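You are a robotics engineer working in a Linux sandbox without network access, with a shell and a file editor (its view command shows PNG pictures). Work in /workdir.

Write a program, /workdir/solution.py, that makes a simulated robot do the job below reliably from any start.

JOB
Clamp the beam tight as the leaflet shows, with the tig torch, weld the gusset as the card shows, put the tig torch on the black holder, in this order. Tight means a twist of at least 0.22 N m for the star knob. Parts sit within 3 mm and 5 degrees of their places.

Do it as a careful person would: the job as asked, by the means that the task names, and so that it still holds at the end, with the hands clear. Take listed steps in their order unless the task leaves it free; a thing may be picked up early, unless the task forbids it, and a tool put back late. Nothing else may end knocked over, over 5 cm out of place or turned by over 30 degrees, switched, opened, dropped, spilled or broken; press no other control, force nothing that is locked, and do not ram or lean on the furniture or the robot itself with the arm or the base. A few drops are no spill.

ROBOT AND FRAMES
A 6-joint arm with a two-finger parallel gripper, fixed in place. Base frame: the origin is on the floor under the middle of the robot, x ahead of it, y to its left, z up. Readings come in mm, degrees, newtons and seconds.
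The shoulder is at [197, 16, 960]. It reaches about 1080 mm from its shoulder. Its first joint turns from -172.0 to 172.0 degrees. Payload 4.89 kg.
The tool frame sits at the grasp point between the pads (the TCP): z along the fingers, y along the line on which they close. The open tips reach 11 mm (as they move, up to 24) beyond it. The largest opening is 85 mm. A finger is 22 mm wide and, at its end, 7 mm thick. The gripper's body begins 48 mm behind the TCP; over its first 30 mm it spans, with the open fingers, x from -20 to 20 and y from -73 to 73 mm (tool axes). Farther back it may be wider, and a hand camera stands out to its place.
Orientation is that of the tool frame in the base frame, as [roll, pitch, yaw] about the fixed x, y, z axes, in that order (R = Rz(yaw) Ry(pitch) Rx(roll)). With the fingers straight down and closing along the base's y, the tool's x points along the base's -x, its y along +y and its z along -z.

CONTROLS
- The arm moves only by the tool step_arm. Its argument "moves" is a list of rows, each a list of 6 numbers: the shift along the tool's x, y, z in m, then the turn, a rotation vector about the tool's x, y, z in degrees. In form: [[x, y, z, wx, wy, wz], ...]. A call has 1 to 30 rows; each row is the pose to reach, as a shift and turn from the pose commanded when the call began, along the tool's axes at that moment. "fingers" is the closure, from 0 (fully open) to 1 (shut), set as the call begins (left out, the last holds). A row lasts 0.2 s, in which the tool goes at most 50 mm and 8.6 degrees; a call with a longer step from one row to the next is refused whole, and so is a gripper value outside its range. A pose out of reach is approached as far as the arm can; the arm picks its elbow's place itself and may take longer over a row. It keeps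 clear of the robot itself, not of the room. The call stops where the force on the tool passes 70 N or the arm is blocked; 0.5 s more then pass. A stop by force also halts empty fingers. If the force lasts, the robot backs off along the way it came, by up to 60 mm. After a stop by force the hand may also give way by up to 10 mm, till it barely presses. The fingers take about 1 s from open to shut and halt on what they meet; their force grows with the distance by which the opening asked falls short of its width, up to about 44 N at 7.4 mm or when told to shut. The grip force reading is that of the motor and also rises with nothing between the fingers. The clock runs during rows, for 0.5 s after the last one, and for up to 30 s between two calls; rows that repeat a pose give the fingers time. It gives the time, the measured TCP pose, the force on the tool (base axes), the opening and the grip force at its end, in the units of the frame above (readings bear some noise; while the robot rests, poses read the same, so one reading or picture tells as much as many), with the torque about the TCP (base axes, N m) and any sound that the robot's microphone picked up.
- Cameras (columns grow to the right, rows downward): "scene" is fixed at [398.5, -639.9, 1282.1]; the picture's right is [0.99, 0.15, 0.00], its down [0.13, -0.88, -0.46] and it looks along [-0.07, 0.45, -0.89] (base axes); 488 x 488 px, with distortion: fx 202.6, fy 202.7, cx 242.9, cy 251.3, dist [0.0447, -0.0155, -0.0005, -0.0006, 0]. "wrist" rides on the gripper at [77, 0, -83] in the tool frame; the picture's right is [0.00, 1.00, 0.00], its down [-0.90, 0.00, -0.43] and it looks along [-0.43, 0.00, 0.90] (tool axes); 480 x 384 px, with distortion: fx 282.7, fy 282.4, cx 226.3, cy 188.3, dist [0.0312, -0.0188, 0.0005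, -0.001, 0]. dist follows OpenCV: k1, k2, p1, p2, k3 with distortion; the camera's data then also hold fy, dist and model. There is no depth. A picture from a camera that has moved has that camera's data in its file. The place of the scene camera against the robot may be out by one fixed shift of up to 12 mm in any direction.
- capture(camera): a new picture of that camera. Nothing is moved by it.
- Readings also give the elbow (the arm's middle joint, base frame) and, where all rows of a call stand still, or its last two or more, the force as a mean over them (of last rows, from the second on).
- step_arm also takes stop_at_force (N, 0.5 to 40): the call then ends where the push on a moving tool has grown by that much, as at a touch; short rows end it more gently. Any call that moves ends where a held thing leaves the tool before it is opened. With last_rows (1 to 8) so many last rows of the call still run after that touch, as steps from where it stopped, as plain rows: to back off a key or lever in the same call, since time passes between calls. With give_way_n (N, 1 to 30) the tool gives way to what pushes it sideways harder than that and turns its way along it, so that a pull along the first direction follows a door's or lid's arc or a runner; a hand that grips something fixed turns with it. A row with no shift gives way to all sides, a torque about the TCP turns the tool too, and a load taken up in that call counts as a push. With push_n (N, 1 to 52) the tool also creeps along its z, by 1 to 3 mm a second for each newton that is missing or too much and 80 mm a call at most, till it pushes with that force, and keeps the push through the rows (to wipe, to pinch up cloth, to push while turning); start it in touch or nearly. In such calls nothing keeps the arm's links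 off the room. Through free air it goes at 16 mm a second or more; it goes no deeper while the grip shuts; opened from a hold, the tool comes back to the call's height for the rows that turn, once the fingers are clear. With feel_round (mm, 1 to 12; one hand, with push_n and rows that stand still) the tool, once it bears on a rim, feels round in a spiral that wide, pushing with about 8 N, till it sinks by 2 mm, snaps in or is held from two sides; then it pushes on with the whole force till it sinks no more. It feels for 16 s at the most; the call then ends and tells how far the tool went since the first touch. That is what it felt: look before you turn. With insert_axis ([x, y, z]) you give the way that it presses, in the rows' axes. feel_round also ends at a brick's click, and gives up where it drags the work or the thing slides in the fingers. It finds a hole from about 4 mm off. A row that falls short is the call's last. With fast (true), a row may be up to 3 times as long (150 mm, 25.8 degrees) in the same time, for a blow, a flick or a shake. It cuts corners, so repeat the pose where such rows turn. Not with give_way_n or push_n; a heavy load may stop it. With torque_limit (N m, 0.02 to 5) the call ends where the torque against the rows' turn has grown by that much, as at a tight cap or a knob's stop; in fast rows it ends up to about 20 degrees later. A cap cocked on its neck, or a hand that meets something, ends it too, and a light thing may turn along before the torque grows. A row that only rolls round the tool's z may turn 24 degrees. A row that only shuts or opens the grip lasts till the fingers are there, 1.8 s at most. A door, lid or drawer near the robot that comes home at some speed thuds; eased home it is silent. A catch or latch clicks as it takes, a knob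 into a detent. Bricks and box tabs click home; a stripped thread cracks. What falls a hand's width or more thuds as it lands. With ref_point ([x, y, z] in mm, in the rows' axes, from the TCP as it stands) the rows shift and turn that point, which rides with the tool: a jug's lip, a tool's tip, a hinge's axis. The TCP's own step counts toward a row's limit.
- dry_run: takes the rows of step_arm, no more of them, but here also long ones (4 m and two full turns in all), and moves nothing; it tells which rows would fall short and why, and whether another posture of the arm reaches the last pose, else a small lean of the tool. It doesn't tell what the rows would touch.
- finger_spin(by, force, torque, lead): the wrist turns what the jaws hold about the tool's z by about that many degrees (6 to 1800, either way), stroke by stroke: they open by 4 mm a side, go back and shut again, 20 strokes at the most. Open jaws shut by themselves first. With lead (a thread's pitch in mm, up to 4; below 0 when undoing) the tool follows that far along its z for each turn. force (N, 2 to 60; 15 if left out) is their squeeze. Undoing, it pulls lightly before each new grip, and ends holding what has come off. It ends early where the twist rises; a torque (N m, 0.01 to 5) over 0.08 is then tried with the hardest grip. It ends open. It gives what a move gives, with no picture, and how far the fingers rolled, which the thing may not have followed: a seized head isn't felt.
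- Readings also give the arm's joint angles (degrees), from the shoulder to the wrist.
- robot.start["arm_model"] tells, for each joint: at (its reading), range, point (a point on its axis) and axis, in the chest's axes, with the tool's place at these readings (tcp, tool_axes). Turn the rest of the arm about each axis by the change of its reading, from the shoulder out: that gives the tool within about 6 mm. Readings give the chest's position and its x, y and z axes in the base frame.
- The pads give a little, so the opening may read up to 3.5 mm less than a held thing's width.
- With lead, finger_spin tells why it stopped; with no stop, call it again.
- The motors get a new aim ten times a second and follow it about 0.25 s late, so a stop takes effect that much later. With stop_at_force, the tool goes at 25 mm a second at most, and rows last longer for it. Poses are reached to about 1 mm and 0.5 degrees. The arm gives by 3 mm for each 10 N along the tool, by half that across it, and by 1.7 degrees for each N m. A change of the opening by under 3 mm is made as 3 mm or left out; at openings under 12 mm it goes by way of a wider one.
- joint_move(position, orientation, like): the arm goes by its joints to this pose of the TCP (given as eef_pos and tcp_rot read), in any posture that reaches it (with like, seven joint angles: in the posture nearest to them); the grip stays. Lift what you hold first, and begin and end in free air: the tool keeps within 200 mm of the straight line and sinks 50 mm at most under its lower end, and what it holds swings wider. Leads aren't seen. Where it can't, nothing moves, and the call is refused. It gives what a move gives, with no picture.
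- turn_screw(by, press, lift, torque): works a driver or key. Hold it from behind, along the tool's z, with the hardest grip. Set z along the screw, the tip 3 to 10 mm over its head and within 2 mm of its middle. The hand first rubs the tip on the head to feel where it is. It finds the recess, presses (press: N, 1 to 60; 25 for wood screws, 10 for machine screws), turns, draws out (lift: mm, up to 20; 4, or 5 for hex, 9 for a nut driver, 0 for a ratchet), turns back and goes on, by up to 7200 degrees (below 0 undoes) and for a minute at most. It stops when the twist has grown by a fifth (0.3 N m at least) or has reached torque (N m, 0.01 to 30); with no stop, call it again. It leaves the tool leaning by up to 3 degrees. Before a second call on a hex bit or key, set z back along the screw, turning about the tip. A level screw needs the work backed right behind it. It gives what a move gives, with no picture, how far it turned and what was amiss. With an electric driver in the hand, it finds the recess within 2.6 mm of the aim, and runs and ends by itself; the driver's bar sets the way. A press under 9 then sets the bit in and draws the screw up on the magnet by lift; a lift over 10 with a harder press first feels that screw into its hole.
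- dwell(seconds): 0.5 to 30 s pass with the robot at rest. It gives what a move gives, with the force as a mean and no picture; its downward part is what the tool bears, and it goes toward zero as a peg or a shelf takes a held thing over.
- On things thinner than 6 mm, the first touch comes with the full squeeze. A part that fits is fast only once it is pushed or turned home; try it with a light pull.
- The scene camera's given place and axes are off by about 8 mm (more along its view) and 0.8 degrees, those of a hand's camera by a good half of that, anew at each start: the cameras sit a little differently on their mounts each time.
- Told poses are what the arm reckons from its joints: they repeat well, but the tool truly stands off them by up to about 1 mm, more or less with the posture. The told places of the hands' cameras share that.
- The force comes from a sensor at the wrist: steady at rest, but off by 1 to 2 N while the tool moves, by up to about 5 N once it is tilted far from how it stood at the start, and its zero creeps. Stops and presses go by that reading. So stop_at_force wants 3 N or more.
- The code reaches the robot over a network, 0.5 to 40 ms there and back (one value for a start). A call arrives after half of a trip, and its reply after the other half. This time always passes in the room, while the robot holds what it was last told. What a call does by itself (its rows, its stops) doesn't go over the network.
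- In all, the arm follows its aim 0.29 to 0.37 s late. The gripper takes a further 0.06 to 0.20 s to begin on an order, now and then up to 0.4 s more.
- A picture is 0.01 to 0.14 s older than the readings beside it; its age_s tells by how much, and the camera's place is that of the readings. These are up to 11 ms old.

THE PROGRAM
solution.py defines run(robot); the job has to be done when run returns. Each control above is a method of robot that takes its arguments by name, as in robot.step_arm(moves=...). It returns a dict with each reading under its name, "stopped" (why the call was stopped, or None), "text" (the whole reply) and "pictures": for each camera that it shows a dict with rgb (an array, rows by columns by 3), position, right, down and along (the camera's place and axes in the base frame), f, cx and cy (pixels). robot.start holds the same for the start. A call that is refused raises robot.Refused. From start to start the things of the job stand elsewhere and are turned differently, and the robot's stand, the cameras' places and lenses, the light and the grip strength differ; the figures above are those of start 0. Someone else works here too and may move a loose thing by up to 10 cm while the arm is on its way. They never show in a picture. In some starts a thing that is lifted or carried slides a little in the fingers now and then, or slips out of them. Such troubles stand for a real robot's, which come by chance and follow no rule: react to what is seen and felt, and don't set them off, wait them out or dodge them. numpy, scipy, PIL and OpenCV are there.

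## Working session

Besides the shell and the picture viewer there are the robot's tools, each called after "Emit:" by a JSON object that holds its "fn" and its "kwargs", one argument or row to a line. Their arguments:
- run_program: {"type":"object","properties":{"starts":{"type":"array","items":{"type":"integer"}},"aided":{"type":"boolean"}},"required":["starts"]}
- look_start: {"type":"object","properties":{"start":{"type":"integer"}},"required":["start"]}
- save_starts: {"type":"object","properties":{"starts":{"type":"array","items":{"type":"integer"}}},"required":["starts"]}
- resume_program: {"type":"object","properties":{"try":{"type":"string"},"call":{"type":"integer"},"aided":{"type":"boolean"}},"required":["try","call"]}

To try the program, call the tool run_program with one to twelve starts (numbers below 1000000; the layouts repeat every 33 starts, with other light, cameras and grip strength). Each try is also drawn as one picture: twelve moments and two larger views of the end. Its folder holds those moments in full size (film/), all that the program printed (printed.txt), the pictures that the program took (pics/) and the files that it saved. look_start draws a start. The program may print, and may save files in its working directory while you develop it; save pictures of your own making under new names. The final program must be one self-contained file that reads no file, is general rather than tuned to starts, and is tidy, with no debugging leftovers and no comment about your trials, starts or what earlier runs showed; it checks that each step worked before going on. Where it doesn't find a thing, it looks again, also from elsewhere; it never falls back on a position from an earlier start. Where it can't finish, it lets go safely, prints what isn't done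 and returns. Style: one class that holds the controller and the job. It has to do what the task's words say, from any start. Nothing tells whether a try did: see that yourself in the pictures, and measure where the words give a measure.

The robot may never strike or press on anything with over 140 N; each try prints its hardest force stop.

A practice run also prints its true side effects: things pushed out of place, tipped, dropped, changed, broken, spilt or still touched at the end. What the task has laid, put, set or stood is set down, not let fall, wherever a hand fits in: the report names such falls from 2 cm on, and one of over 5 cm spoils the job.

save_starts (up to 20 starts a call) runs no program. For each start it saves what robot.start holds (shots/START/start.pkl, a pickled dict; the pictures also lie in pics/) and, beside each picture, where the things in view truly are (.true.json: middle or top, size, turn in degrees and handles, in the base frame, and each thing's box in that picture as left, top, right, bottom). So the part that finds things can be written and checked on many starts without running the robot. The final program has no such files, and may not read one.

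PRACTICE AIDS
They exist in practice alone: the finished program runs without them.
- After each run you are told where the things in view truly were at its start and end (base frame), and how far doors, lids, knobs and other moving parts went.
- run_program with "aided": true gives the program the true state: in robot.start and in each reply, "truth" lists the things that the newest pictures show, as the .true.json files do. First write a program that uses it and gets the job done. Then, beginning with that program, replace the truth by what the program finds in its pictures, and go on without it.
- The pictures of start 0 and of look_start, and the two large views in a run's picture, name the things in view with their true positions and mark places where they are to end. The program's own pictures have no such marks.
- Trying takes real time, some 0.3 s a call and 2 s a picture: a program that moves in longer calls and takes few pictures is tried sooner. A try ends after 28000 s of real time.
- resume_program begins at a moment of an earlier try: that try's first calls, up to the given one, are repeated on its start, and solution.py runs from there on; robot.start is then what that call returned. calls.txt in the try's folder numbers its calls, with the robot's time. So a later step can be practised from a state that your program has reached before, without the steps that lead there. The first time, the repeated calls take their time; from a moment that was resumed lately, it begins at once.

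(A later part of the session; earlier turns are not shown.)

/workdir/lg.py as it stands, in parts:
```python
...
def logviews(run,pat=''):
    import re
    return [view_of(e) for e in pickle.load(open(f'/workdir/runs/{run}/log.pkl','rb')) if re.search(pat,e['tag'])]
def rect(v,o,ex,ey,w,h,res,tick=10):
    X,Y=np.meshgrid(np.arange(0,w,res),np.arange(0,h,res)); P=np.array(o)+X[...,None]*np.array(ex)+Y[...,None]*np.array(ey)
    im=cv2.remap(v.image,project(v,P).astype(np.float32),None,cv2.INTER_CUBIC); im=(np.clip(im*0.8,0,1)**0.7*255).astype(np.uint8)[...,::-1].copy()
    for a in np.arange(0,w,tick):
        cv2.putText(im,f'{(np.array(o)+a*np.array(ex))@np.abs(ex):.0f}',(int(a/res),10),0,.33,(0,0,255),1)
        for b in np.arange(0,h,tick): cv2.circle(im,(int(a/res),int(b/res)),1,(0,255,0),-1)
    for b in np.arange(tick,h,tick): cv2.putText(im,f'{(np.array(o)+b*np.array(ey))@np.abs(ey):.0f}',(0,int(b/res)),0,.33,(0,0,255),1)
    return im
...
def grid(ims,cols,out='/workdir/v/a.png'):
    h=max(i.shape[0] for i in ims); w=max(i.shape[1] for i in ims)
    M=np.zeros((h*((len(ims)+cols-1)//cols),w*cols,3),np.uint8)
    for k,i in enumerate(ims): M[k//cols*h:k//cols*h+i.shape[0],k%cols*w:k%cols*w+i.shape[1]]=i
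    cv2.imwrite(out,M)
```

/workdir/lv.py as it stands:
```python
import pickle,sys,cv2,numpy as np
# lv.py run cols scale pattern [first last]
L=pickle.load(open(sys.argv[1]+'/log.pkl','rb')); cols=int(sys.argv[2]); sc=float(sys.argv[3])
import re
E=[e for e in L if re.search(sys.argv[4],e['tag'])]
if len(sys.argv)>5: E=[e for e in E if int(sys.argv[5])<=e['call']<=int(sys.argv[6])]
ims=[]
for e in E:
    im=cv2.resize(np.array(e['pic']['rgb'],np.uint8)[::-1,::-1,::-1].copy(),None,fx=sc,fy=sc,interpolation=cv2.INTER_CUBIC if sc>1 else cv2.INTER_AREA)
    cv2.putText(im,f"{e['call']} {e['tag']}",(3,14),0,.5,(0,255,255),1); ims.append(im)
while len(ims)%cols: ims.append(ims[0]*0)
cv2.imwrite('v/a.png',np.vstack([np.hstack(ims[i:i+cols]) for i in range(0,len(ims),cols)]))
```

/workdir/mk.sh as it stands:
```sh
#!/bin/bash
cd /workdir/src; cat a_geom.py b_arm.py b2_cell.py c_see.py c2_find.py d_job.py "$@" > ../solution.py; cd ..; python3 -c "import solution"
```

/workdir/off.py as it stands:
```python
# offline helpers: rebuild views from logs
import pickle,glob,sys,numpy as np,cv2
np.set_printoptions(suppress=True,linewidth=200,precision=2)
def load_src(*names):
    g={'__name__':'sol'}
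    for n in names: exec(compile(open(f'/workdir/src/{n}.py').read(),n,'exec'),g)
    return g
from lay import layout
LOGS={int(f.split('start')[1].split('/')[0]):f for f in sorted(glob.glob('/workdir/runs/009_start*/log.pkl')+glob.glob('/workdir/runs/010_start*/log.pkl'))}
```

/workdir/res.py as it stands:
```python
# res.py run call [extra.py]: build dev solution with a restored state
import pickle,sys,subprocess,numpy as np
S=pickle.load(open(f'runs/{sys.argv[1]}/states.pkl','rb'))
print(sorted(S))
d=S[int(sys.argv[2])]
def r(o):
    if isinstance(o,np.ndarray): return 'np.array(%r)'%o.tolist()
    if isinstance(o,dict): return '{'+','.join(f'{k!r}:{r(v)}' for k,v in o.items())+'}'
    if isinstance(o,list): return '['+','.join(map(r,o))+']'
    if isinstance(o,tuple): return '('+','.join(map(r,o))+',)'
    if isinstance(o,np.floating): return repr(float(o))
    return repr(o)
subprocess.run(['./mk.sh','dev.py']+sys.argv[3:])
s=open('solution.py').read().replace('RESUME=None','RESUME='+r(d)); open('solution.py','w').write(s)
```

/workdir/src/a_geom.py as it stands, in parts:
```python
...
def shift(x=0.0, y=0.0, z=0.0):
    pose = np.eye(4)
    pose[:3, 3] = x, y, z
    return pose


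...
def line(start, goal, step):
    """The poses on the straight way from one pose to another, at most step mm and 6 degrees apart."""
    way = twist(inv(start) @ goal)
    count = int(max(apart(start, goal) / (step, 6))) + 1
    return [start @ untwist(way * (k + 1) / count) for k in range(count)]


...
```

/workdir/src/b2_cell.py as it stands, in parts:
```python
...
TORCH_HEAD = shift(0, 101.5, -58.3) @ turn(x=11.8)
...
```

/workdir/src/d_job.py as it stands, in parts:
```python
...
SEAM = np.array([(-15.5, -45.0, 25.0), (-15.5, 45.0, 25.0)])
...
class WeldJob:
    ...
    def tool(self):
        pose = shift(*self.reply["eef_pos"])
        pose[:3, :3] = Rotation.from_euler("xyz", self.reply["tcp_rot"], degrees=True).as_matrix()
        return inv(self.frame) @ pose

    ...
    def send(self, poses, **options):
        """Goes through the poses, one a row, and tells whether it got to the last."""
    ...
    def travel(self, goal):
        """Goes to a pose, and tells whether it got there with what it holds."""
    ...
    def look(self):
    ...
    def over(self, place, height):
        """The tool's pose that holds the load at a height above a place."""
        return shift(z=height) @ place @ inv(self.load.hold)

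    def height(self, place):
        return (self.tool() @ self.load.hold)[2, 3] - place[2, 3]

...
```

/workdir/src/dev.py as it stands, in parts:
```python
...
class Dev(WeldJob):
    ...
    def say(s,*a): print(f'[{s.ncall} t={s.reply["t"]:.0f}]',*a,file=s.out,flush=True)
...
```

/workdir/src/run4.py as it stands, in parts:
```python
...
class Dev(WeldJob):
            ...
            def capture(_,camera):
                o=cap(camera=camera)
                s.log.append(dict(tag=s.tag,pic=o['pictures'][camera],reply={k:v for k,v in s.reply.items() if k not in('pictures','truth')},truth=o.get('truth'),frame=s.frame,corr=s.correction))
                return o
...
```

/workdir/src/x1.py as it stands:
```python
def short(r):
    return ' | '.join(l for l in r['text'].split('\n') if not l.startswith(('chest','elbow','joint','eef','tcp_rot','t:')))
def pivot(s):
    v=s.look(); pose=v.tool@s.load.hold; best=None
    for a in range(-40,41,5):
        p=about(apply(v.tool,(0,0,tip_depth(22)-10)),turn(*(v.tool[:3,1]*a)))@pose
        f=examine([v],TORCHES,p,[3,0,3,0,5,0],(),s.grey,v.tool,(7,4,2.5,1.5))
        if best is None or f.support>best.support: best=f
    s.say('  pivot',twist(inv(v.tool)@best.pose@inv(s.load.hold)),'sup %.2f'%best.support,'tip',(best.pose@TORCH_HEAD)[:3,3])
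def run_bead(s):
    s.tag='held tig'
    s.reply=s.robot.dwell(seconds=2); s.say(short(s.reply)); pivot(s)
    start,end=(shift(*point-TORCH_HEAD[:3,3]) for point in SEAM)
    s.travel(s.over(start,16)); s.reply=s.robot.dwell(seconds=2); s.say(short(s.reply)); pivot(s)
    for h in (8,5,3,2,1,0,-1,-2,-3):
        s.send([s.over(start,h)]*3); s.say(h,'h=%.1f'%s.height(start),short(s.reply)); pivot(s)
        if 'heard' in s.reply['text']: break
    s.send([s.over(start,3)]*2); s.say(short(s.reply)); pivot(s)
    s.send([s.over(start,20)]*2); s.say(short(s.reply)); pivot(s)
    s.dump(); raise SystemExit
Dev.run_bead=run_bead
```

```bash
cd /workdir && cut -c1-330 runs/014_start9/dev.txt; python3 lv.py runs/014_start9 4 0.8 "held"
```

```text
[0 t=984] ===== weld
[5 t=993] locate tig torch [-156.5 -312.    60.     0.     0. ] -> close [array([-156.4, -311.8,   59.9,    0.4,    0. ])] d[-0.   0.  -0.   0.1  0.7 -0. ] sup 0.49 col 0.93 seen 449
[8 t=1000]   hover tig torch d[-0.   0.4  0.   0.   0.  -0.5] sup 0.53 col 0.94 seen 238
[12 t=1006]   take True 22.0 hold dev [ 0.1  0.   0.6 -0.  -0.   0. ]
[13 t=1006]    reply dwell t: 1008.1 | eef_pos: [545.7, -287.1, 865.4] | tcp_rot: [-179.9, 0.0, 90.1] | wrist_force: [0.5, 0.1, -2.7] | mean force: [0.54, -0.1, -2.83] | wrist_torque: [0.01, 0.09, -0.01] | width: 22.0 | grip_force: 22.6 | joint angles: [-44.3, 20.3, 0.0, 109.6, 129.7, 90.1, 45.6] | elbow: [170.0, -98.0, 1359.1] 
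[13 t=1008] wrist_force: [0.5, 0.1, -2.7] | mean force: [0.54, -0.1, -2.83] | wrist_torque: [0.01, 0.09, -0.01] | width: 22.0 | grip_force: 22.6
[14 t=1008]   pivot [-0.6  0.   0.4  0.  -0.  -0. ] sup 0.42 tip [-156.6 -209.7   32.2]
[16 t=1012]    reply dwell t: 1014.5 | eef_pos: [687.1, -122.6, 874.2] | tcp_rot: [-180.0, -0.3, 90.0] | wrist_force: [0.0, -0.5, -2.9] | mean force: [0.29, -0.55, -2.94] | wrist_torque: [0.1, 0.05, -0.03] | width: 22.0 | grip_force: 23.0 | joint angles: [-23.3, 28.0, 0.0, 95.9, 123.9, 89.7, 66.8] | elbow: [246.0, -71.9, 1335.0]
[16 t=1014] wrist_force: [0.0, -0.5, -2.9] | mean force: [0.29, -0.55, -2.94] | wrist_torque: [0.1, 0.05, -0.03] | width: 22.0 | grip_force: 23.0
[17 t=1014]   pivot [-0.7 -0.   0.7  0.   0.6 -0. ] sup 0.39 tip [-14.7 -44.5  42. ]
[18 t=1016] 8 h=8.1 wrist_force: [0.1, 0.1, -2.4] | mean force: [0.28, 0.09, -2.41] | wrist_torque: [0.03, 0.07, -0.01] | width: 22.0 | grip_force: 22.6
[19 t=1016]   pivot [-1.  -0.   1.   0.   0.5  0. ] sup 0.39 tip [-14.5 -44.6  33.2]
[20 t=1018] 5 h=5.1 wrist_force: [0.4, -0.3, -2.4] | mean force: [0.36, 0.1, -2.66] | wrist_torque: [0.07, 0.1, -0.02] | width: 22.0 | grip_force: 23.2
[21 t=1018]   pivot [-1.  -0.   1.   0.   0.4  0. ] sup 0.38 tip [-15.3 -44.8  29.1]
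[22 t=1020] 3 h=3.3 wrist_force: [0.6, -0.3, -2.3] | mean force: [0.72, -0.28, -2.34] | wrist_torque: [0.07, 0.13, -0.03] | width: 22.0 | grip_force: 23.1
[23 t=1020]   pivot [-1.  -0.   1.2  0.   0.7  0. ] sup 0.38 tip [-14.6 -44.9  27.8]
[24 t=1021] 2 h=1.7 wrist_force: [0.1, -0.4, -2.0] | mean force: [0.27, -0.11, -2.14] | wrist_torque: [0.08, 0.06, -0.04] | width: 22.0 | grip_force: 23.3
[25 t=1021]   pivot [-1.  -0.   1.2  0.   0.7 -0. ] sup 0.39 tip [-14.5 -44.2  27. ]
[26 t=1023] 1 h=1.5 wrist_force: [0.6, -0.2, -2.2] | mean force: [0.34, -0.19, -2.44] | wrist_torque: [0.05, 0.14, -0.04] | width: 22.0 | grip_force: 22.4
[27 t=1023]   pivot [-1.1  0.   1.3 -0.   0.7  0. ] sup 0.38 tip [-15.9 -44.8  25.9]
[28 t=1025] 0 h=-0.4 wrist_force: [0.6, -0.3, -2.3] | mean force: [0.65, -0.4, -2.43] | wrist_torque: [0.08, 0.16, -0.03] | width: 22.0 | grip_force: 22.9
[29 t=1025]   pivot [-1.   0.   1.1  0.   0.6  0. ] sup 0.38 tip [-15.9 -44.6  24.2]
[30 t=1026] -1 h=-0.9 wrist_force: [0.4, -0.6, -2.5] | mean force: [0.53, -0.45, -2.31] | wrist_torque: [0.15, 0.13, -0.02] | width: 22.0 | grip_force: 22.7
[31 t=1026]   pivot [-0.9 -0.   0.9 -0.   0.5  0. ] sup 0.38 tip [-15.9 -44.5  23.9]
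[32 t=1028] -2 h=-1.1 wrist_force: [-0.1, -0.9, -1.3] | mean force: [-0.23, -0.79, -1.33] | wrist_torque: [0.19, 0.21, 0.03] | width: 22.0 | grip_force: 22.2
[33 t=1028]   pivot [-1.1 -0.   1.2 -0.   0.8  0. ] sup 0.39 tip [-15.4 -44.2  23.8]
[34 t=1029] -3 h=-3.4 wrist_force: [0.1, -0.4, -2.9] | mean force: [-0.08, -0.75, -2.53] | wrist_torque: [0.09, 0.12, -0.02] | width: 22.0 | grip_force: 22.9
[35 t=1029]   pivot [-0.8  0.   0.7  0.   0.4 -0. ] sup 0.38 tip [-15.  -44.8  21.3]
[36 t=1031] wrist_force: [0.0, -0.1, -3.0] | wrist_torque: [0.04, 0.06, -0.05] | width: 22.0 | grip_force: 23.2
[37 t=1031]   pivot [-0.7 -0.   0.1 -0.   0.5  0. ] sup 0.40 tip [-15.1 -44.7  28.3]
[38 t=1032] wrist_force: [0.3, -0.1, -3.0] | wrist_torque: [0.04, 0.1, -0.04] | width: 22.0 | grip_force: 23.0
[39 t=1032]   pivot [-0.7 -0.   1.  -0.   1.1  0. ] sup 0.42 tip [-15.3 -44.1  46. ]
```

View /workdir/v/a.png

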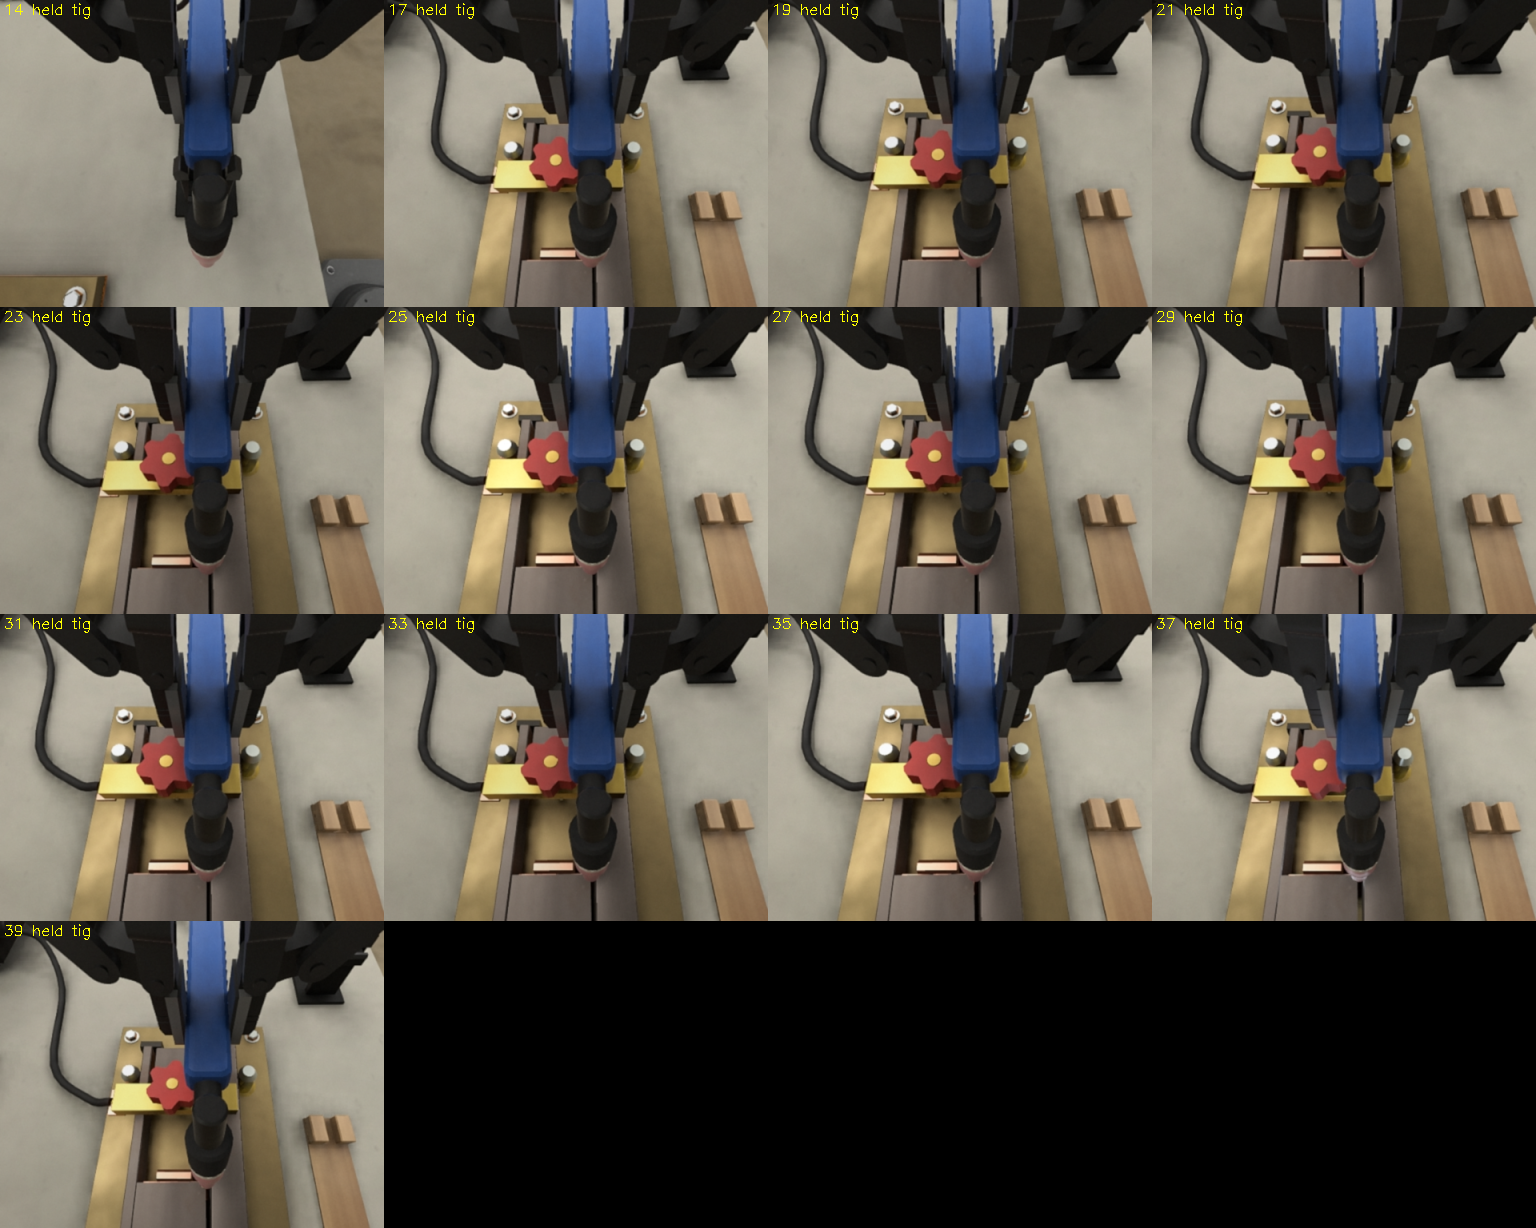

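```bash
cd /workdir && cp solution.py /tmp/sol_x1.py && cat > solution.py <<'E'
import numpy as np, cv2
def run(robot):
    print(robot.start['text'])
    def shot(n):
        r=robot.capture(camera='wrist'); cv2.imwrite(f'p{n}.png',np.array(r['pictures']['wrist']['rgb'],np.uint8)[::-1,::-1,::-1])
    shot(0)
    r=robot.dwell(seconds=2); print(r['text']); shot(1)
    r=robot.step_arm(moves=[[0,0,-0.004,0,0,0]]*2); print(r['text']); shot(2)
    r=robot.step_arm(moves=[[0,0,-0.02,0,0,0],[0,0,-0.04,0,0,0]]); print(r['text']); shot(3)
E
```

```text
(no output)
```

Emit:
{"fn": "resume_program", "kwargs": {
  "try": "013_start9",
  "call": 346
}}

```text
start 9: the program ran to its end; ended at 1021 s after 7 calls; force stops 0; side effects: tig torch is still touched; picture: runs/015_start9/film.png
truly, at the start (base frame, mm): locating pin middle [804.0, 477.0, 762.0], turned 162.0 degrees; locating pin middle [618.0, 221.0, 762.0], turned -121.0 degrees; locating pin middle [749.0, 419.0, 762.0], turned -177.0 degrees; locating pin middle [564.0, 259.0, 762.0], turned 32.0 degrees; locating pin middle [611.0, 121.0, 762.0], turned 32.0 degrees; locating pin middle [855.0, 110.0, 762.0], turned 140.0 degrees; short square tube middle [517.0, 18.0, 752.0], turned -88.0 degrees; flat bar middle [575.0, 20.0, 756.0], turned -90.0 degrees; channel rib middle [678.0, 477.0, 752.0], turned -95.0 degrees; channel rib middle [784.0, 224.0, 752.0], turned 176.0 degrees; gusset middle [540.0, 348.0, 753.0], turned 87.0 degrees; clamp strap middle [848.0, -79.0, 746.0], turned -120.0 degrees; clamp strap middle [715.0, -310.0, 746.0], turned 137.0 degrees; star knob middle [838.0, -252.0, 752.0], turned 107.0 degrees; star knob middle [604.0, -186.0, 752.0], turned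 -11.0 degrees; tig torch middle [545.0, -297.0, 805.0], turned -90.0 degrees
truly, at the end (base frame, mm): locating pin middle [651.0, -130.0, 767.0], turned 50.0 degrees; locating pin middle [673.0, 169.0, 767.0], turned -129.0 degrees; locating pin middle [651.0, 130.0, 767.0], turned 100.0 degrees; locating pin middle [752.0, -130.0, 767.0], turned 63.0 degrees; short square tube middle [672.0, 0.0, 770.0], turned -90.0 degrees; flat bar middle [740.0, 1.0, 770.0], turned -90.0 degrees; channel rib middle [709.0, -145.0, 770.0], turned 90.0 degrees; channel rib middle [709.0, 145.0, 770.0], turned -90.0 degrees; gusset middle [711.0, 0.0, 792.0], turned 90.0 degrees; clamp strap middle [711.0, 105.0, 789.0], turned 90.0 degrees; clamp strap middle [711.0, -105.0, 789.0], turned -90.0 degrees; star knob middle [710.0, -105.0, 808.0], turned -157.0 degrees; star knob middle [710.0, 105.0, 808.0], turned 24.0 degrees; tig torch middle [687.0, -131.0, 867.0], turned -90.0 degrees; black holder top [545.0, -295.0, 760.0], turned 90.0 degrees; weld card middle [996.0, -40.0, 851.0], turned -90.0 degrees
t: 1015.9
eef_pos: [686.6, -121.6, 851.9]
tcp_rot: [-180.0, -0.2, 90.3]
wrist_force: [-0.2, 0.2, -1.8]
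wrist_torque: [0.03, 0.09, -0.02]
width: 22.0
grip_force: 22.9
joint angles: [-23.2, 29.7, 0.0, 97.2, 126.8, 89.8, 66.5]
elbow: [255.8, -75.9, 1329.0]
joints allow a turn about the tool's z of: [100.0, -240.0]
chest position: [-0.1, -0.1, 959.9]
chest axes: [[1.0, 0.0, 0.0], [0.0, 1.0, 0.0], [0.0, 0.0, 1.0]]
t: 1018.5
eef_pos: [686.6, -121.6, 851.9]
tcp_rot: [-180.0, -0.2, 90.3]
wrist_force: [0.0, -0.1, -1.9]
mean force: [-0.05, 0.13, -2.03]
wrist_torque: [0.07, 0.12, -0.01]
width: 22.0
grip_force: 23.1
joint angles: [-23.2, 29.7, 0.0, 97.2, 126.8, 89.9, 66.5]
elbow: [255.8, -75.9, 1329.0]
chest position: [-0.1, -0.1, 959.9]
chest axes: [[1.0, 0.0, 0.0], [0.0, 1.0, 0.0], [0.0, 0.0, 1.0]]
t: 1019.5
eef_pos: [686.4, -121.5, 855.2]
tcp_rot: [-180.0, -0.2, 90.3]
wrist_force: [0.1, -0.3, -2.9]
wrist_torque: [0.08, 0.07, -0.04]
width: 22.0
grip_force: 22.8
joint angles: [-23.2, 29.4, 0.0, 97.1, 126.4, 89.9, 66.6]
elbow: [255.1, -76.0, 1329.9]
joints allow a turn about the tool's z of: [100.0, -240.0]
chest position: [-0.1, -0.1, 959.9]
chest axes: [[1.0, 0.0, 0.0], [0.0, 1.0, 0.0], [0.0, 0.0, 1.0]]
t: 1020.5
eef_pos: [686.6, -121.6, 895.4]
tcp_rot: [-180.0, -0.2, 90.3]
wrist_force: [0.1, -0.4, -3.5]
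wrist_torque: [0.08, 0.05, -0.02]
width: 22.0
grip_force: 22.8
joint angles: [-23.2, 26.4, 0.0, 94.8, 121.1, 89.8, 66.5]
elbow: [236.0, -68.0, 1341.1]
joints allow a turn about the tool's z of: [100.0, -240.0]
chest position: [0.0, -0.1, 959.9]
chest axes: [[1.0, 0.0, -0.0001], [0.0, 1.0, 0.0], [0.0001, 0.0, 1.0]]
```

```bash
cd /workdir && python3 - <<'E'
import cv2,numpy as np
ims=[cv2.imread(f'runs/015_start9/p{n}.png') for n in range(4)]
cv2.imwrite('v/a.png',np.hstack(ims)[:, :])
E
ls runs/015_start9
```

```text
calls.txt
film
film.png
p0.png
p1.png
p2.png
p3.png
pics
printed.txt
solution.py
```

View /workdir/v/a.png

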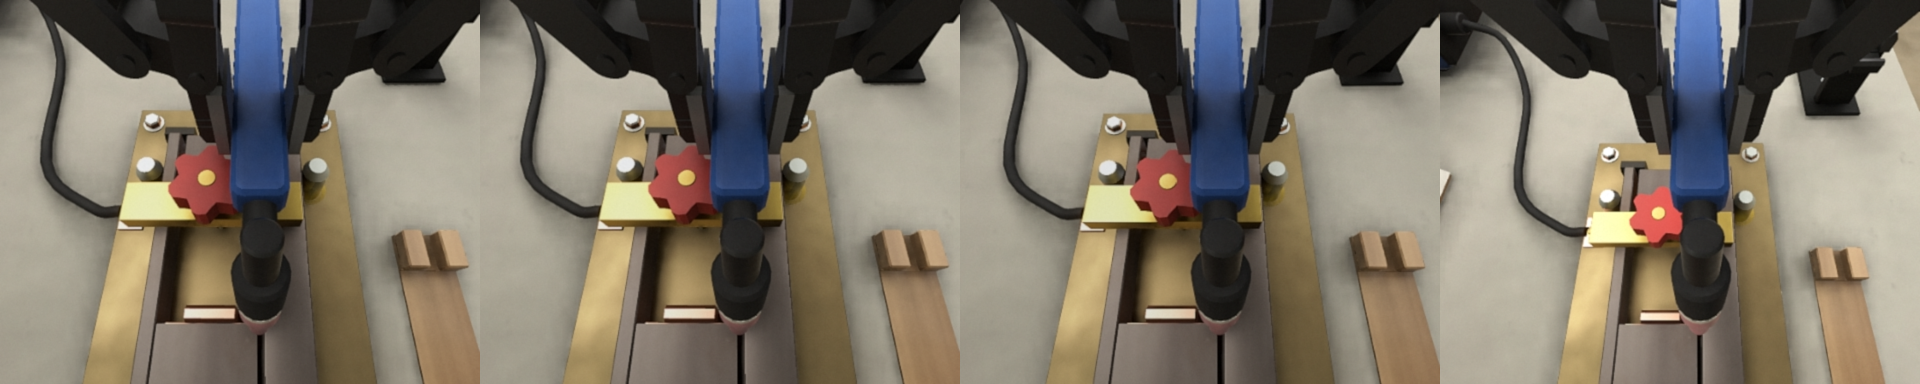

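```bash
cd /workdir && python3 - <<'E'
s=open('src/x1.py').read()
s=s[:s.index('def run_bead')]+'''def run_bead(s):
    s.tag='held tig'
    start,end=(shift(*point-TORCH_HEAD[:3,3]) for point in SEAM)
    s.travel(s.over(start,10)); pivot(s)
    s.send(line(s.aim,s.over(shift(x=1.5)@start,2),3)+[s.over(shift(x=1.5)@start,2)]*3); s.say('h=%.1f'%s.height(start),short(s.reply))
    for h in (1,0,-1,-2):
        s.send([s.over(shift(x=1.5)@start,h)]*4); s.say(h,'h=%.1f'%s.height(start),short(s.reply)); pivot(s)
    a,b=s.over(start,3),s.over(end,3)
    rows=[a]+line(a,b,1.25)
    for k in range(0,len(rows),25):
        s.send(rows[k:k+25]); s.look(); s.say((s.tool()@s.load.hold@TORCH_HEAD)[:3,3],short(s.reply))
    s.send([shift(z=12)@b,shift(z=30)@b]); pivot(s)
    s.send(line(s.aim,shift(0,-60,60)@s.aim,20)); s.look()
    s.send(line(s.aim,shift(-30,-40,0)@s.aim,20)); s.look()
    return True
Dev.run_bead=run_bead
'''
open('src/x1.py','w').write(s)
E
python3 res.py 013_start9 330 x1.py
```

```text
[66, 80, 94, 108, 122, 136, 151, 170, 189, 203, 227, 241, 256, 270, 300, 330]
```

Emit:
{"fn": "resume_program", "kwargs": {
  "try": "013_start9",
  "call": 330
}}

```text
start 9: the program ran to its end; ended at 1060 s after 49 calls; force stops 0; side effects: none; picture: runs/016_start9/film.png
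truly, at the start (base frame, mm): locating pin middle [804.0, 477.0, 762.0], turned 162.0 degrees; locating pin middle [618.0, 221.0, 762.0], turned -121.0 degrees; locating pin middle [749.0, 419.0, 762.0], turned -177.0 degrees; locating pin middle [564.0, 259.0, 762.0], turned 32.0 degrees; locating pin middle [611.0, 121.0, 762.0], turned 32.0 degrees; locating pin middle [855.0, 110.0, 762.0], turned 140.0 degrees; short square tube middle [517.0, 18.0, 752.0], turned -88.0 degrees; flat bar middle [575.0, 20.0, 756.0], turned -90.0 degrees; channel rib middle [678.0, 477.0, 752.0], turned -95.0 degrees; channel rib middle [784.0, 224.0, 752.0], turned 176.0 degrees; gusset middle [540.0, 348.0, 753.0], turned 87.0 degrees; clamp strap middle [848.0, -79.0, 746.0], turned -120.0 degrees; clamp strap middle [715.0, -310.0, 746.0], turned 137.0 degrees; star knob middle [838.0, -252.0, 752.0], turned 107.0 degrees; star knob middle [604.0, -186.0, 752.0], turned -11.0 degrees; tig torch middle [545.0, -297.0, 805.0], turned -90.0 degrees
truly, at the end (base frame, mm): locating pin middle [651.0, -130.0, 767.0], turned 50.0 degrees; locating pin middle [673.0, 169.0, 767.0], turned -129.0 degrees; locating pin middle [651.0, 130.0, 767.0], turned 100.0 degrees; locating pin middle [673.0, -169.0, 767.0], turned -42.0 degrees; locating pin middle [752.0, -130.0, 767.0], turned 63.0 degrees; locating pin middle [752.0, 130.0, 767.0], turned 12.0 degrees; short square tube middle [672.0, 0.0, 770.0], turned -90.0 degrees; flat bar middle [740.0, 1.0, 770.0], turned -90.0 degrees; channel rib middle [709.0, -145.0, 770.0], turned 90.0 degrees; channel rib middle [709.0, 145.0, 770.0], turned -90.0 degrees; gusset middle [711.0, 0.0, 792.0], turned 90.0 degrees; clamp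 strap middle [711.0, 105.0, 789.0], turned 90.0 degrees; clamp strap middle [711.0, -105.0, 789.0], turned -90.0 degrees; star knob middle [710.0, -105.0, 808.0], turned -157.0 degrees; star knob middle [710.0, 105.0, 808.0], turned 24.0 degrees; tig torch middle [545.0, -298.0, 805.0], turned -90.0 degrees
The beam is clamped, the gusset is welded and the tig torch is on its holder.
```

```bash
cd /workdir && cut -c1-250 runs/016_start9/dev.txt; python3 - <<'E'
import pickle,cv2,numpy as np
L=[e for e in pickle.load(open('/workdir/runs/016_start9/log.pkl','rb')) if e['call']>22]
ims=[]
for e in L:
    im=np.array(e['pic']['rgb'],np.uint8)[::-1,::-1,::-1].copy(); cv2.putText(im,f"{e['call']} {e['tag']}",(3,14),0,.5,(0,255,255),1); ims.append(im)
while len(ims)%4: ims.append(ims[0]*0)
cv2.imwrite('/workdir/v/a.png',np.vstack([np.hstack(ims[i:i+4]) for i in range(0,len(ims),4)]))
E
```

```text
[0 t=984] ===== weld
[5 t=993] locate tig torch [-156.5 -312.    60.     0.     0. ] -> close [array([-156.4, -311.8,   59.7,    0.4,    0. ])] d[ 0.  -0.1 -0.   0.2  0.7 -0.1] sup 0.49 col 0.93 seen 450
[8 t=999]   hover tig torch d[-0.2  0.5  0.   0.   0.  -0.3] sup 0.54 col 0.93 seen 238
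[12 t=1005]   take True 22.0 hold dev [ 0.3 -0.   0.3 -0.   0.  -0. ]
[14 t=1009]   pivot [-1.   0.   0.4  0.   0.4  0. ] sup 0.37 tip [-15.1 -44.3  34.4]
[15 t=1011] h=2.2 wrist_force: [0.8, -0.2, -2.7] | mean force: [0.78, -0.37, -2.39] | wrist_torque: [0.05, 0.18, -0.03] | width: 22.0 | grip_force: 22.4
[16 t=1012] 1 h=0.3 wrist_force: [0.4, -0.4, -2.4] | mean force: [0.33, -0.32, -2.42] | wrist_torque: [0.08, 0.13, -0.04] | width: 22.0 | grip_force: 22.6
[17 t=1012]   pivot [-0.9 -0.   0.7  0.   0.7 -0. ] sup 0.38 tip [-14.6 -44.5  25.2]
[18 t=1014] 0 h=-0.5 wrist_force: [1.0, -0.5, -2.5] | mean force: [0.66, -0.43, -2.31] | wrist_torque: [0.1, 0.2, -0.03] | width: 22.0 | grip_force: 22.3
[19 t=1014]   pivot [-0.8  0.   0.6  0.   0.7 -0. ] sup 0.38 tip [-14.2 -44.   25.2]
[20 t=1016] -1 h=-0.8 wrist_force: [0.8, -0.5, -2.2] | mean force: [0.77, -0.42, -2.48] | wrist_torque: [0.11, 0.17, -0.03] | width: 22.0 | grip_force: 22.4
[21 t=1016]   pivot [-0.9 -0.   0.7  0.   0.9  0. ] sup 0.38 tip [-13.4 -44.3  24.9]
[22 t=1018] -2 h=-1.2 wrist_force: [-0.1, -0.3, -0.1] | mean force: [-0.1, -0.29, -0.38] | wrist_torque: [0.22, 0.12, -0.02] | width: 22.0 | grip_force: 22.6
[23 t=1018]   pivot [-0.8 -0.   0.5  0.   0.6 -0. ] sup 0.37 tip [-13.2 -44.2  24.6]
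[25 t=1023] [-16.1 -15.8  26.4] wrist_force: [0.7, -0.6, -2.8] | wrist_torque: [0.09, 0.14, -0.03] | width: 22.0 | grip_force: 22.6
[27 t=1029] [-15.8  14.4  27.3] wrist_force: [0.1, -1.0, -2.8] | wrist_torque: [0.16, 0.04, -0.02] | width: 22.0 | grip_force: 22.2
[29 t=1034] [-14.7  44.3  27.3] wrist_force: [0.2, -0.8, -3.1] | wrist_torque: [0.1, 0.03, -0.01] | width: 22.0 | grip_force: 22.4
[31 t=1036]   pivot [-0.6 -0.   0.2 -0.   0.3  0. ] sup 0.39 tip [-14.2  45.5  58.8]
[37 t=1042]   held d[ 0.  -0.7  1.8 -0.2 -0.   0. ] sup 0.39 col 0.84 seen 145  w 22.0
[39 t=1046]    felt at [0.2 0.4 3.7] F [ 0.2 -0.6 -1.3] T [-8.  6. -4.]
[39 t=1046]   lower True [ 0.2  0.4 -0.3  0.   0.   0.1]
[42 t=1049]   sits tig torch d[0.4 0.1 0.  0.  0.  0. ] sup 0.55 col 0.92 seen 239
```

View /workdir/v/a.png

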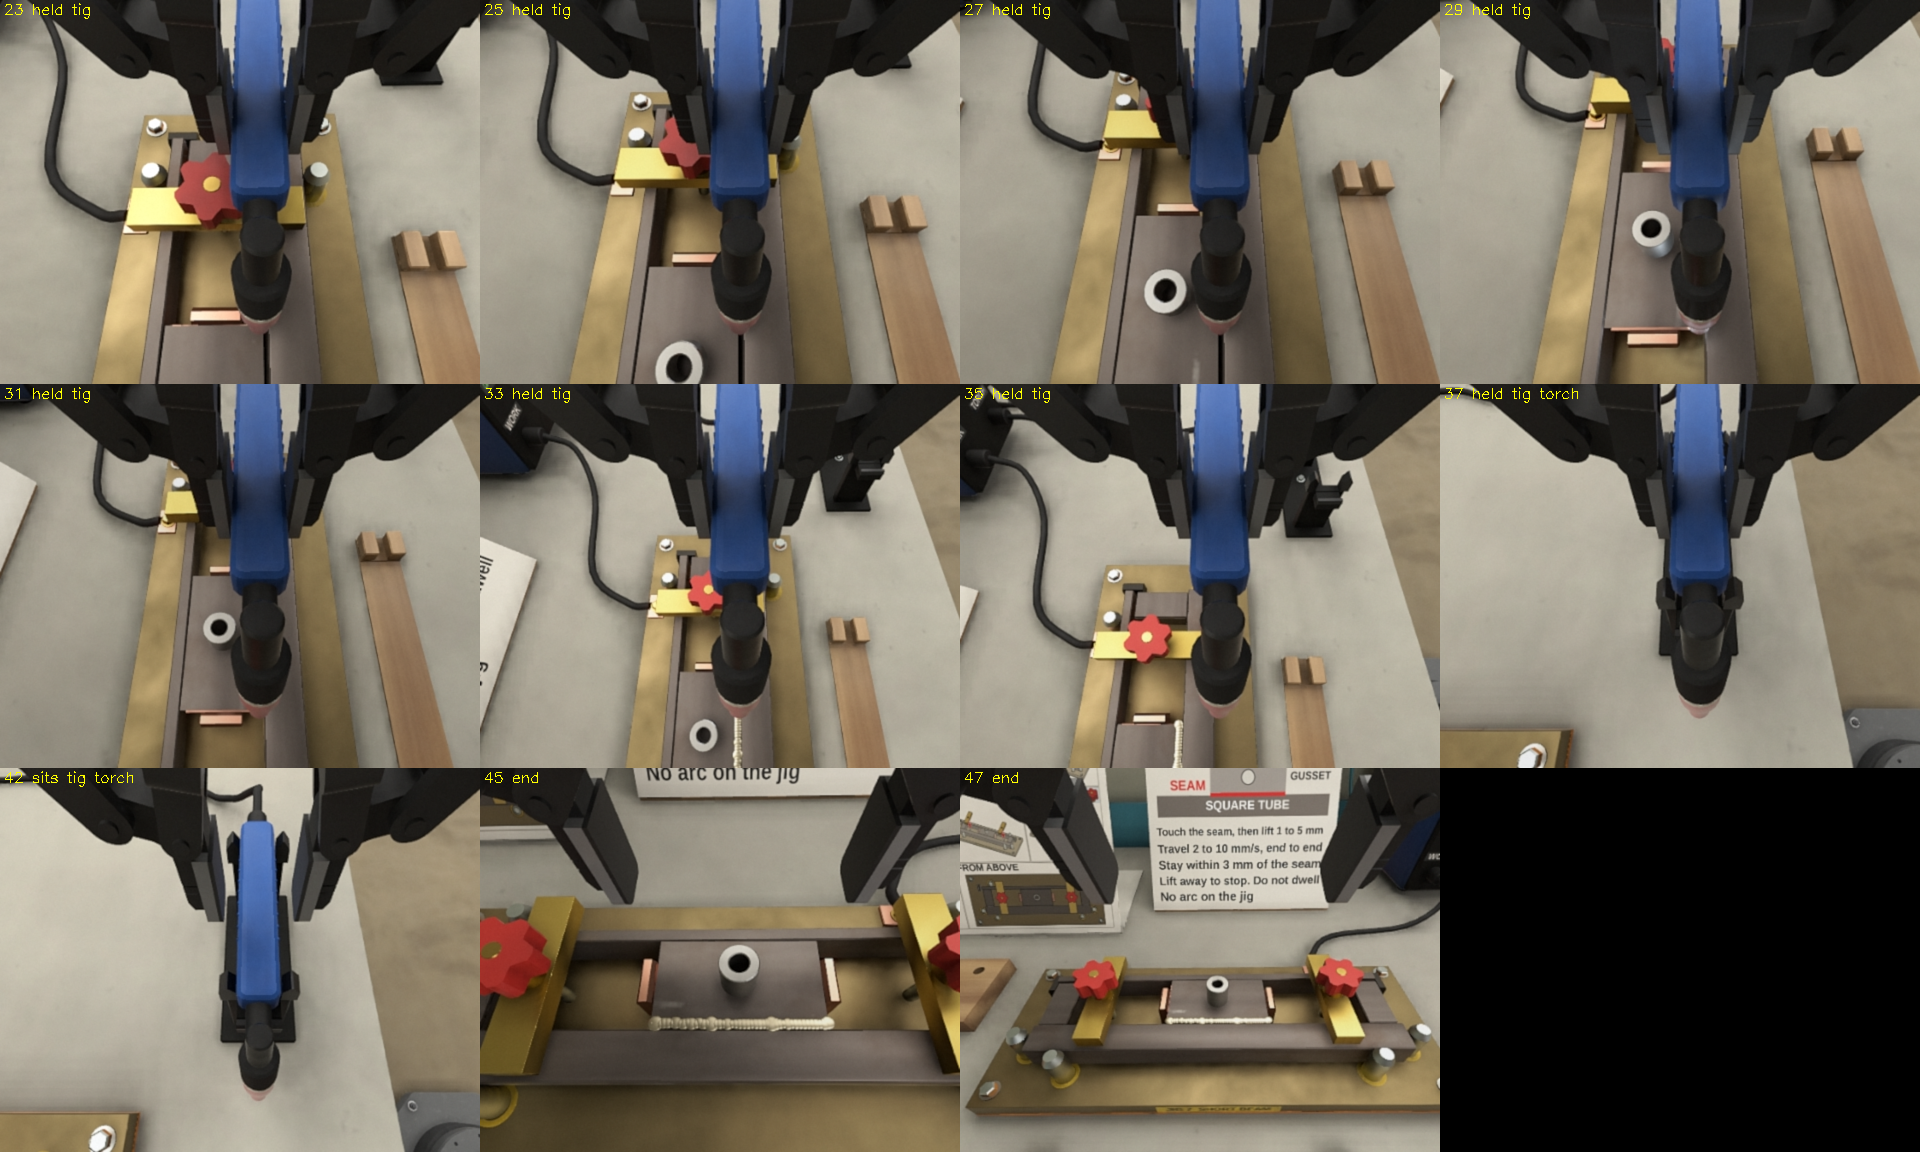

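```bash
cd /workdir && python3 - <<'E'
s=open('src/x1.py').read()
s=s[:s.index('def run_bead')]+'''def run_bead(s):
    s.tag='held tig'
    at=lambda y,h=3.3,x=0: s.over(shift(*np.array([-15.5+x,y,25])-TORCH_HEAD[:3,3]),h)
    insp=at(-50,70,-38)
    s.travel(insp); s.look()
    s.travel(at(-41,10,1.5)); pivot(s)
    s.send([at(-41,2,1.5)]*3)
    for h in (0,-1,-2,-3,-4,-5):
        s.send([at(-41,h,1.5)]*4); s.say(h,(s.tool()@s.load.hold@TORCH_HEAD)[:3,3],short(s.reply)); pivot(s)
        if s.reply['wrist_force'][2]>2.5: break
    h=(s.tool()@s.load.hold@TORCH_HEAD)[2,3]-25+3.3
    seg=lambda a,b,v: line(at(a,h),at(b,h),v*0.2)
    s.send([at(-41,h)]+seg(-41,-22,13)+seg(-22,-10,8)+[at(-10,h)]*5)
    s.send(seg(-10,5,5)+[at(5,h)]*13)
    s.send(seg(5,19,2.5))
    s.send(seg(19,27,1.5)+[at(27,15),at(27,30)]); s.say(short(s.reply)); pivot(s)
    s.travel(insp); s.look()
    return True
Dev.run_bead=run_bead
'''
open('src/x1.py','w').write(s)
E
python3 res.py 013_start9 330 x1.py
```

```text
[66, 80, 94, 108, 122, 136, 151, 170, 189, 203, 227, 241, 256, 270, 300, 330]
```

Emit:
{"fn": "resume_program", "kwargs": {
  "try": "013_start9",
  "call": 330
}}

```text
start 9: the program ran to its end; ended at 1071 s after 50 calls; force stops 0; side effects: none; picture: runs/017_start9/film.png
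truly, at the start (base frame, mm): locating pin middle [804.0, 477.0, 762.0], turned 162.0 degrees; locating pin middle [618.0, 221.0, 762.0], turned -121.0 degrees; locating pin middle [749.0, 419.0, 762.0], turned -177.0 degrees; locating pin middle [564.0, 259.0, 762.0], turned 32.0 degrees; locating pin middle [611.0, 121.0, 762.0], turned 32.0 degrees; locating pin middle [855.0, 110.0, 762.0], turned 140.0 degrees; short square tube middle [517.0, 18.0, 752.0], turned -88.0 degrees; flat bar middle [575.0, 20.0, 756.0], turned -90.0 degrees; channel rib middle [678.0, 477.0, 752.0], turned -95.0 degrees; channel rib middle [784.0, 224.0, 752.0], turned 176.0 degrees; gusset middle [540.0, 348.0, 753.0], turned 87.0 degrees; clamp strap middle [848.0, -79.0, 746.0], turned -120.0 degrees; clamp strap middle [715.0, -310.0, 746.0], turned 137.0 degrees; star knob middle [838.0, -252.0, 752.0], turned 107.0 degrees; star knob middle [604.0, -186.0, 752.0], turned -11.0 degrees; tig torch middle [545.0, -297.0, 805.0], turned -90.0 degrees
truly, at the end (base frame, mm): locating pin middle [651.0, -130.0, 767.0], turned 50.0 degrees; locating pin middle [673.0, 169.0, 767.0], turned -129.0 degrees; locating pin middle [651.0, 130.0, 767.0], turned 100.0 degrees; locating pin middle [673.0, -169.0, 767.0], turned -42.0 degrees; locating pin middle [752.0, -130.0, 767.0], turned 63.0 degrees; locating pin middle [752.0, 130.0, 767.0], turned 12.0 degrees; short square tube middle [672.0, 0.0, 770.0], turned -90.0 degrees; flat bar middle [740.0, 1.0, 770.0], turned -90.0 degrees; channel rib middle [709.0, -145.0, 770.0], turned 90.0 degrees; channel rib middle [709.0, 145.0, 770.0], turned -90.0 degrees; gusset middle [711.0, 0.0, 792.0], turned 90.0 degrees; clamp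 strap middle [711.0, 105.0, 789.0], turned 90.0 degrees; clamp strap middle [711.0, -105.0, 789.0], turned -90.0 degrees; star knob middle [710.0, -105.0, 808.0], turned -157.0 degrees; star knob middle [710.0, 105.0, 808.0], turned 24.0 degrees; tig torch middle [546.0, -298.0, 805.0], turned -90.0 degrees
The beam is clamped, the gusset is welded and the tig torch is on its holder.
```

```bash
cd /workdir && cut -c1-220 runs/017_start9/dev.txt | sed -n 4,30p; grep -v capture runs/017_start9/calls.txt | tail -18 | tr '\n' ';'; cat > /tmp/b.py <<'E'
from lg import *
ims=[]
for run,pat,idx in (('016_start9','end',0),('017_start9','end',0),('017_start9','held tig$',0),('017_start9','held tig$',-1)):
    v=logviews(run,pat)[idx]
    ims.append(rect(v,(0,-60,25.5),(0,1,0),(-1,0,0),120,30,0.1))
grid(ims,1)
E
PYTHONPATH=. python3 /tmp/b.py
```

```text
[12 t=1005]   take True 22.0 hold dev [ 0.1  0.  -0.3 -0.   0.  -0. ]
[16 t=1010]   pivot [-1.1 -0.   1.2  0.   0.9  0. ] sup 0.38 tip [-13.6 -40.   34.9]
[18 t=1013] 0 [-13.9 -40.6  25.6] wrist_force: [0.0, -0.1, -2.6] | mean force: [0.01, -0.16, -2.65] | wrist_torque: [0.06, 0.07, -0.03] | width: 22.0 | grip_force: 22.5
[19 t=1013]   pivot [-0.8  0.   1.  -0.   1.4 -0. ] sup 0.41 tip [-13.4 -39.1  26.9]
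[20 t=1015] -1 [-12.8 -41.2  24.3] wrist_force: [-0.1, -0.3, -2.5] | mean force: [0.07, -0.23, -2.52] | wrist_torque: [0.08, 0.04, -0.04] | width: 22.0 | grip_force: 22.4
[21 t=1015]   pivot [-1.  0.  1.  0.  1.  0.] sup 0.39 tip [-12.4 -40.5  24.7]
[22 t=1017] -2 [-13.7 -41.1  24.2] wrist_force: [0.5, -1.4, 1.4] | mean force: [0.57, -1.02, 1.13] | wrist_torque: [0.29, 0.0, -0.09] | width: 22.0 | grip_force: 22.6
[23 t=1017]   pivot [-1.1 -0.   1.3 -0.   1.2 -0. ] sup 0.38 tip [-13.6 -40.3  24.4]
[24 t=1019] -3 [-14.3 -41.2  22.7] wrist_force: [0.2, -1.3, 1.7] | mean force: [0.18, -1.44, 1.72] | wrist_torque: [0.27, 0.0, -0.07] | width: 22.0 | grip_force: 23.1
[25 t=1019]   pivot [-1.4 -0.   1.5 -0.   2.   0. ] sup 0.41 tip [-14.  -39.6  24.3]
[26 t=1021] -4 [-14.6 -40.6  22. ] wrist_force: [0.5, -1.5, 1.5] | mean force: [0.38, -1.33, 1.63] | wrist_torque: [0.33, 0.04, -0.07] | width: 22.0 | grip_force: 22.9
[27 t=1021]   pivot [-1.7 -0.   1.7 -0.   3.2  0. ] sup 0.41 tip [-14.3 -38.1  24.5]
[28 t=1023] -5 [-14.4 -41.3  20.2] wrist_force: [0.1, -1.7, 2.2] | mean force: [0.2, -1.55, 2.07] | wrist_torque: [0.32, 0.07, -0.04] | width: 22.0 | grip_force: 22.7
[29 t=1023]   pivot [-1.8  0.   1.1 -0.   4.5  0. ] sup 0.39 tip [-14.2 -37.4  25.4]
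[33 t=1047] wrist_force: [0.5, 0.1, -2.9] | wrist_torque: [-0.01, 0.11, -0.01] | width: 22.0 | grip_force: 23.0
[34 t=1047]   pivot [-2. -0.  1. -0.  4. -0.] sup 0.41 tip [-14.9  30.7  59.7]
[38 t=1052]   held d[ 0.  -0.8 -1.3  2.8  0.   0. ] sup 0.40 col 0.84 seen 152  w 22.0
[40 t=1058]    felt at [0.2 0.3 3.9] F [ 0.1 -0.1  0.1] T [15. 11.  0.]
[40 t=1058]   lower True [ 0.1  0.2  0.1 -0.3  0.  -0. ]
[43 t=1060]   sits tig torch d[0.7 0.2 0.  0.  0.  0. ] sup 0.54 col 0.93 seen 238
354 1018.8 s step_arm;356 1020.7 s step_arm;358 1022.6 s step_arm;360 1028.0 s step_arm;361 1034.4 s step_arm;362 1040.8 s step_arm;363 1047.2 s step_arm;365 1049.6 s step_arm;367 1052.5 s step_arm;369 1053.5 s step_arm;370 1057.6 s step_arm;371 1058.6 s step_arm;372 1060.4 s step_arm;374 1062.1 s step_arm;375 1065.9 s step_arm;377 1068.0 s step_arm;379 1068.9 s step_arm;380 1070.9 s step_arm;Traceback (most recent call last):
  File "/tmp/b.py", line 1, in <module>
    from lg import *
  File "/workdir/lg.py", line 1, in <module>
    from off import *
  File "/workdir/off.py", line 2, in <module>
    import pickle,glob,sys,numpy as np,cv2
ModuleNotFoundError: No module named 'cv2'
```

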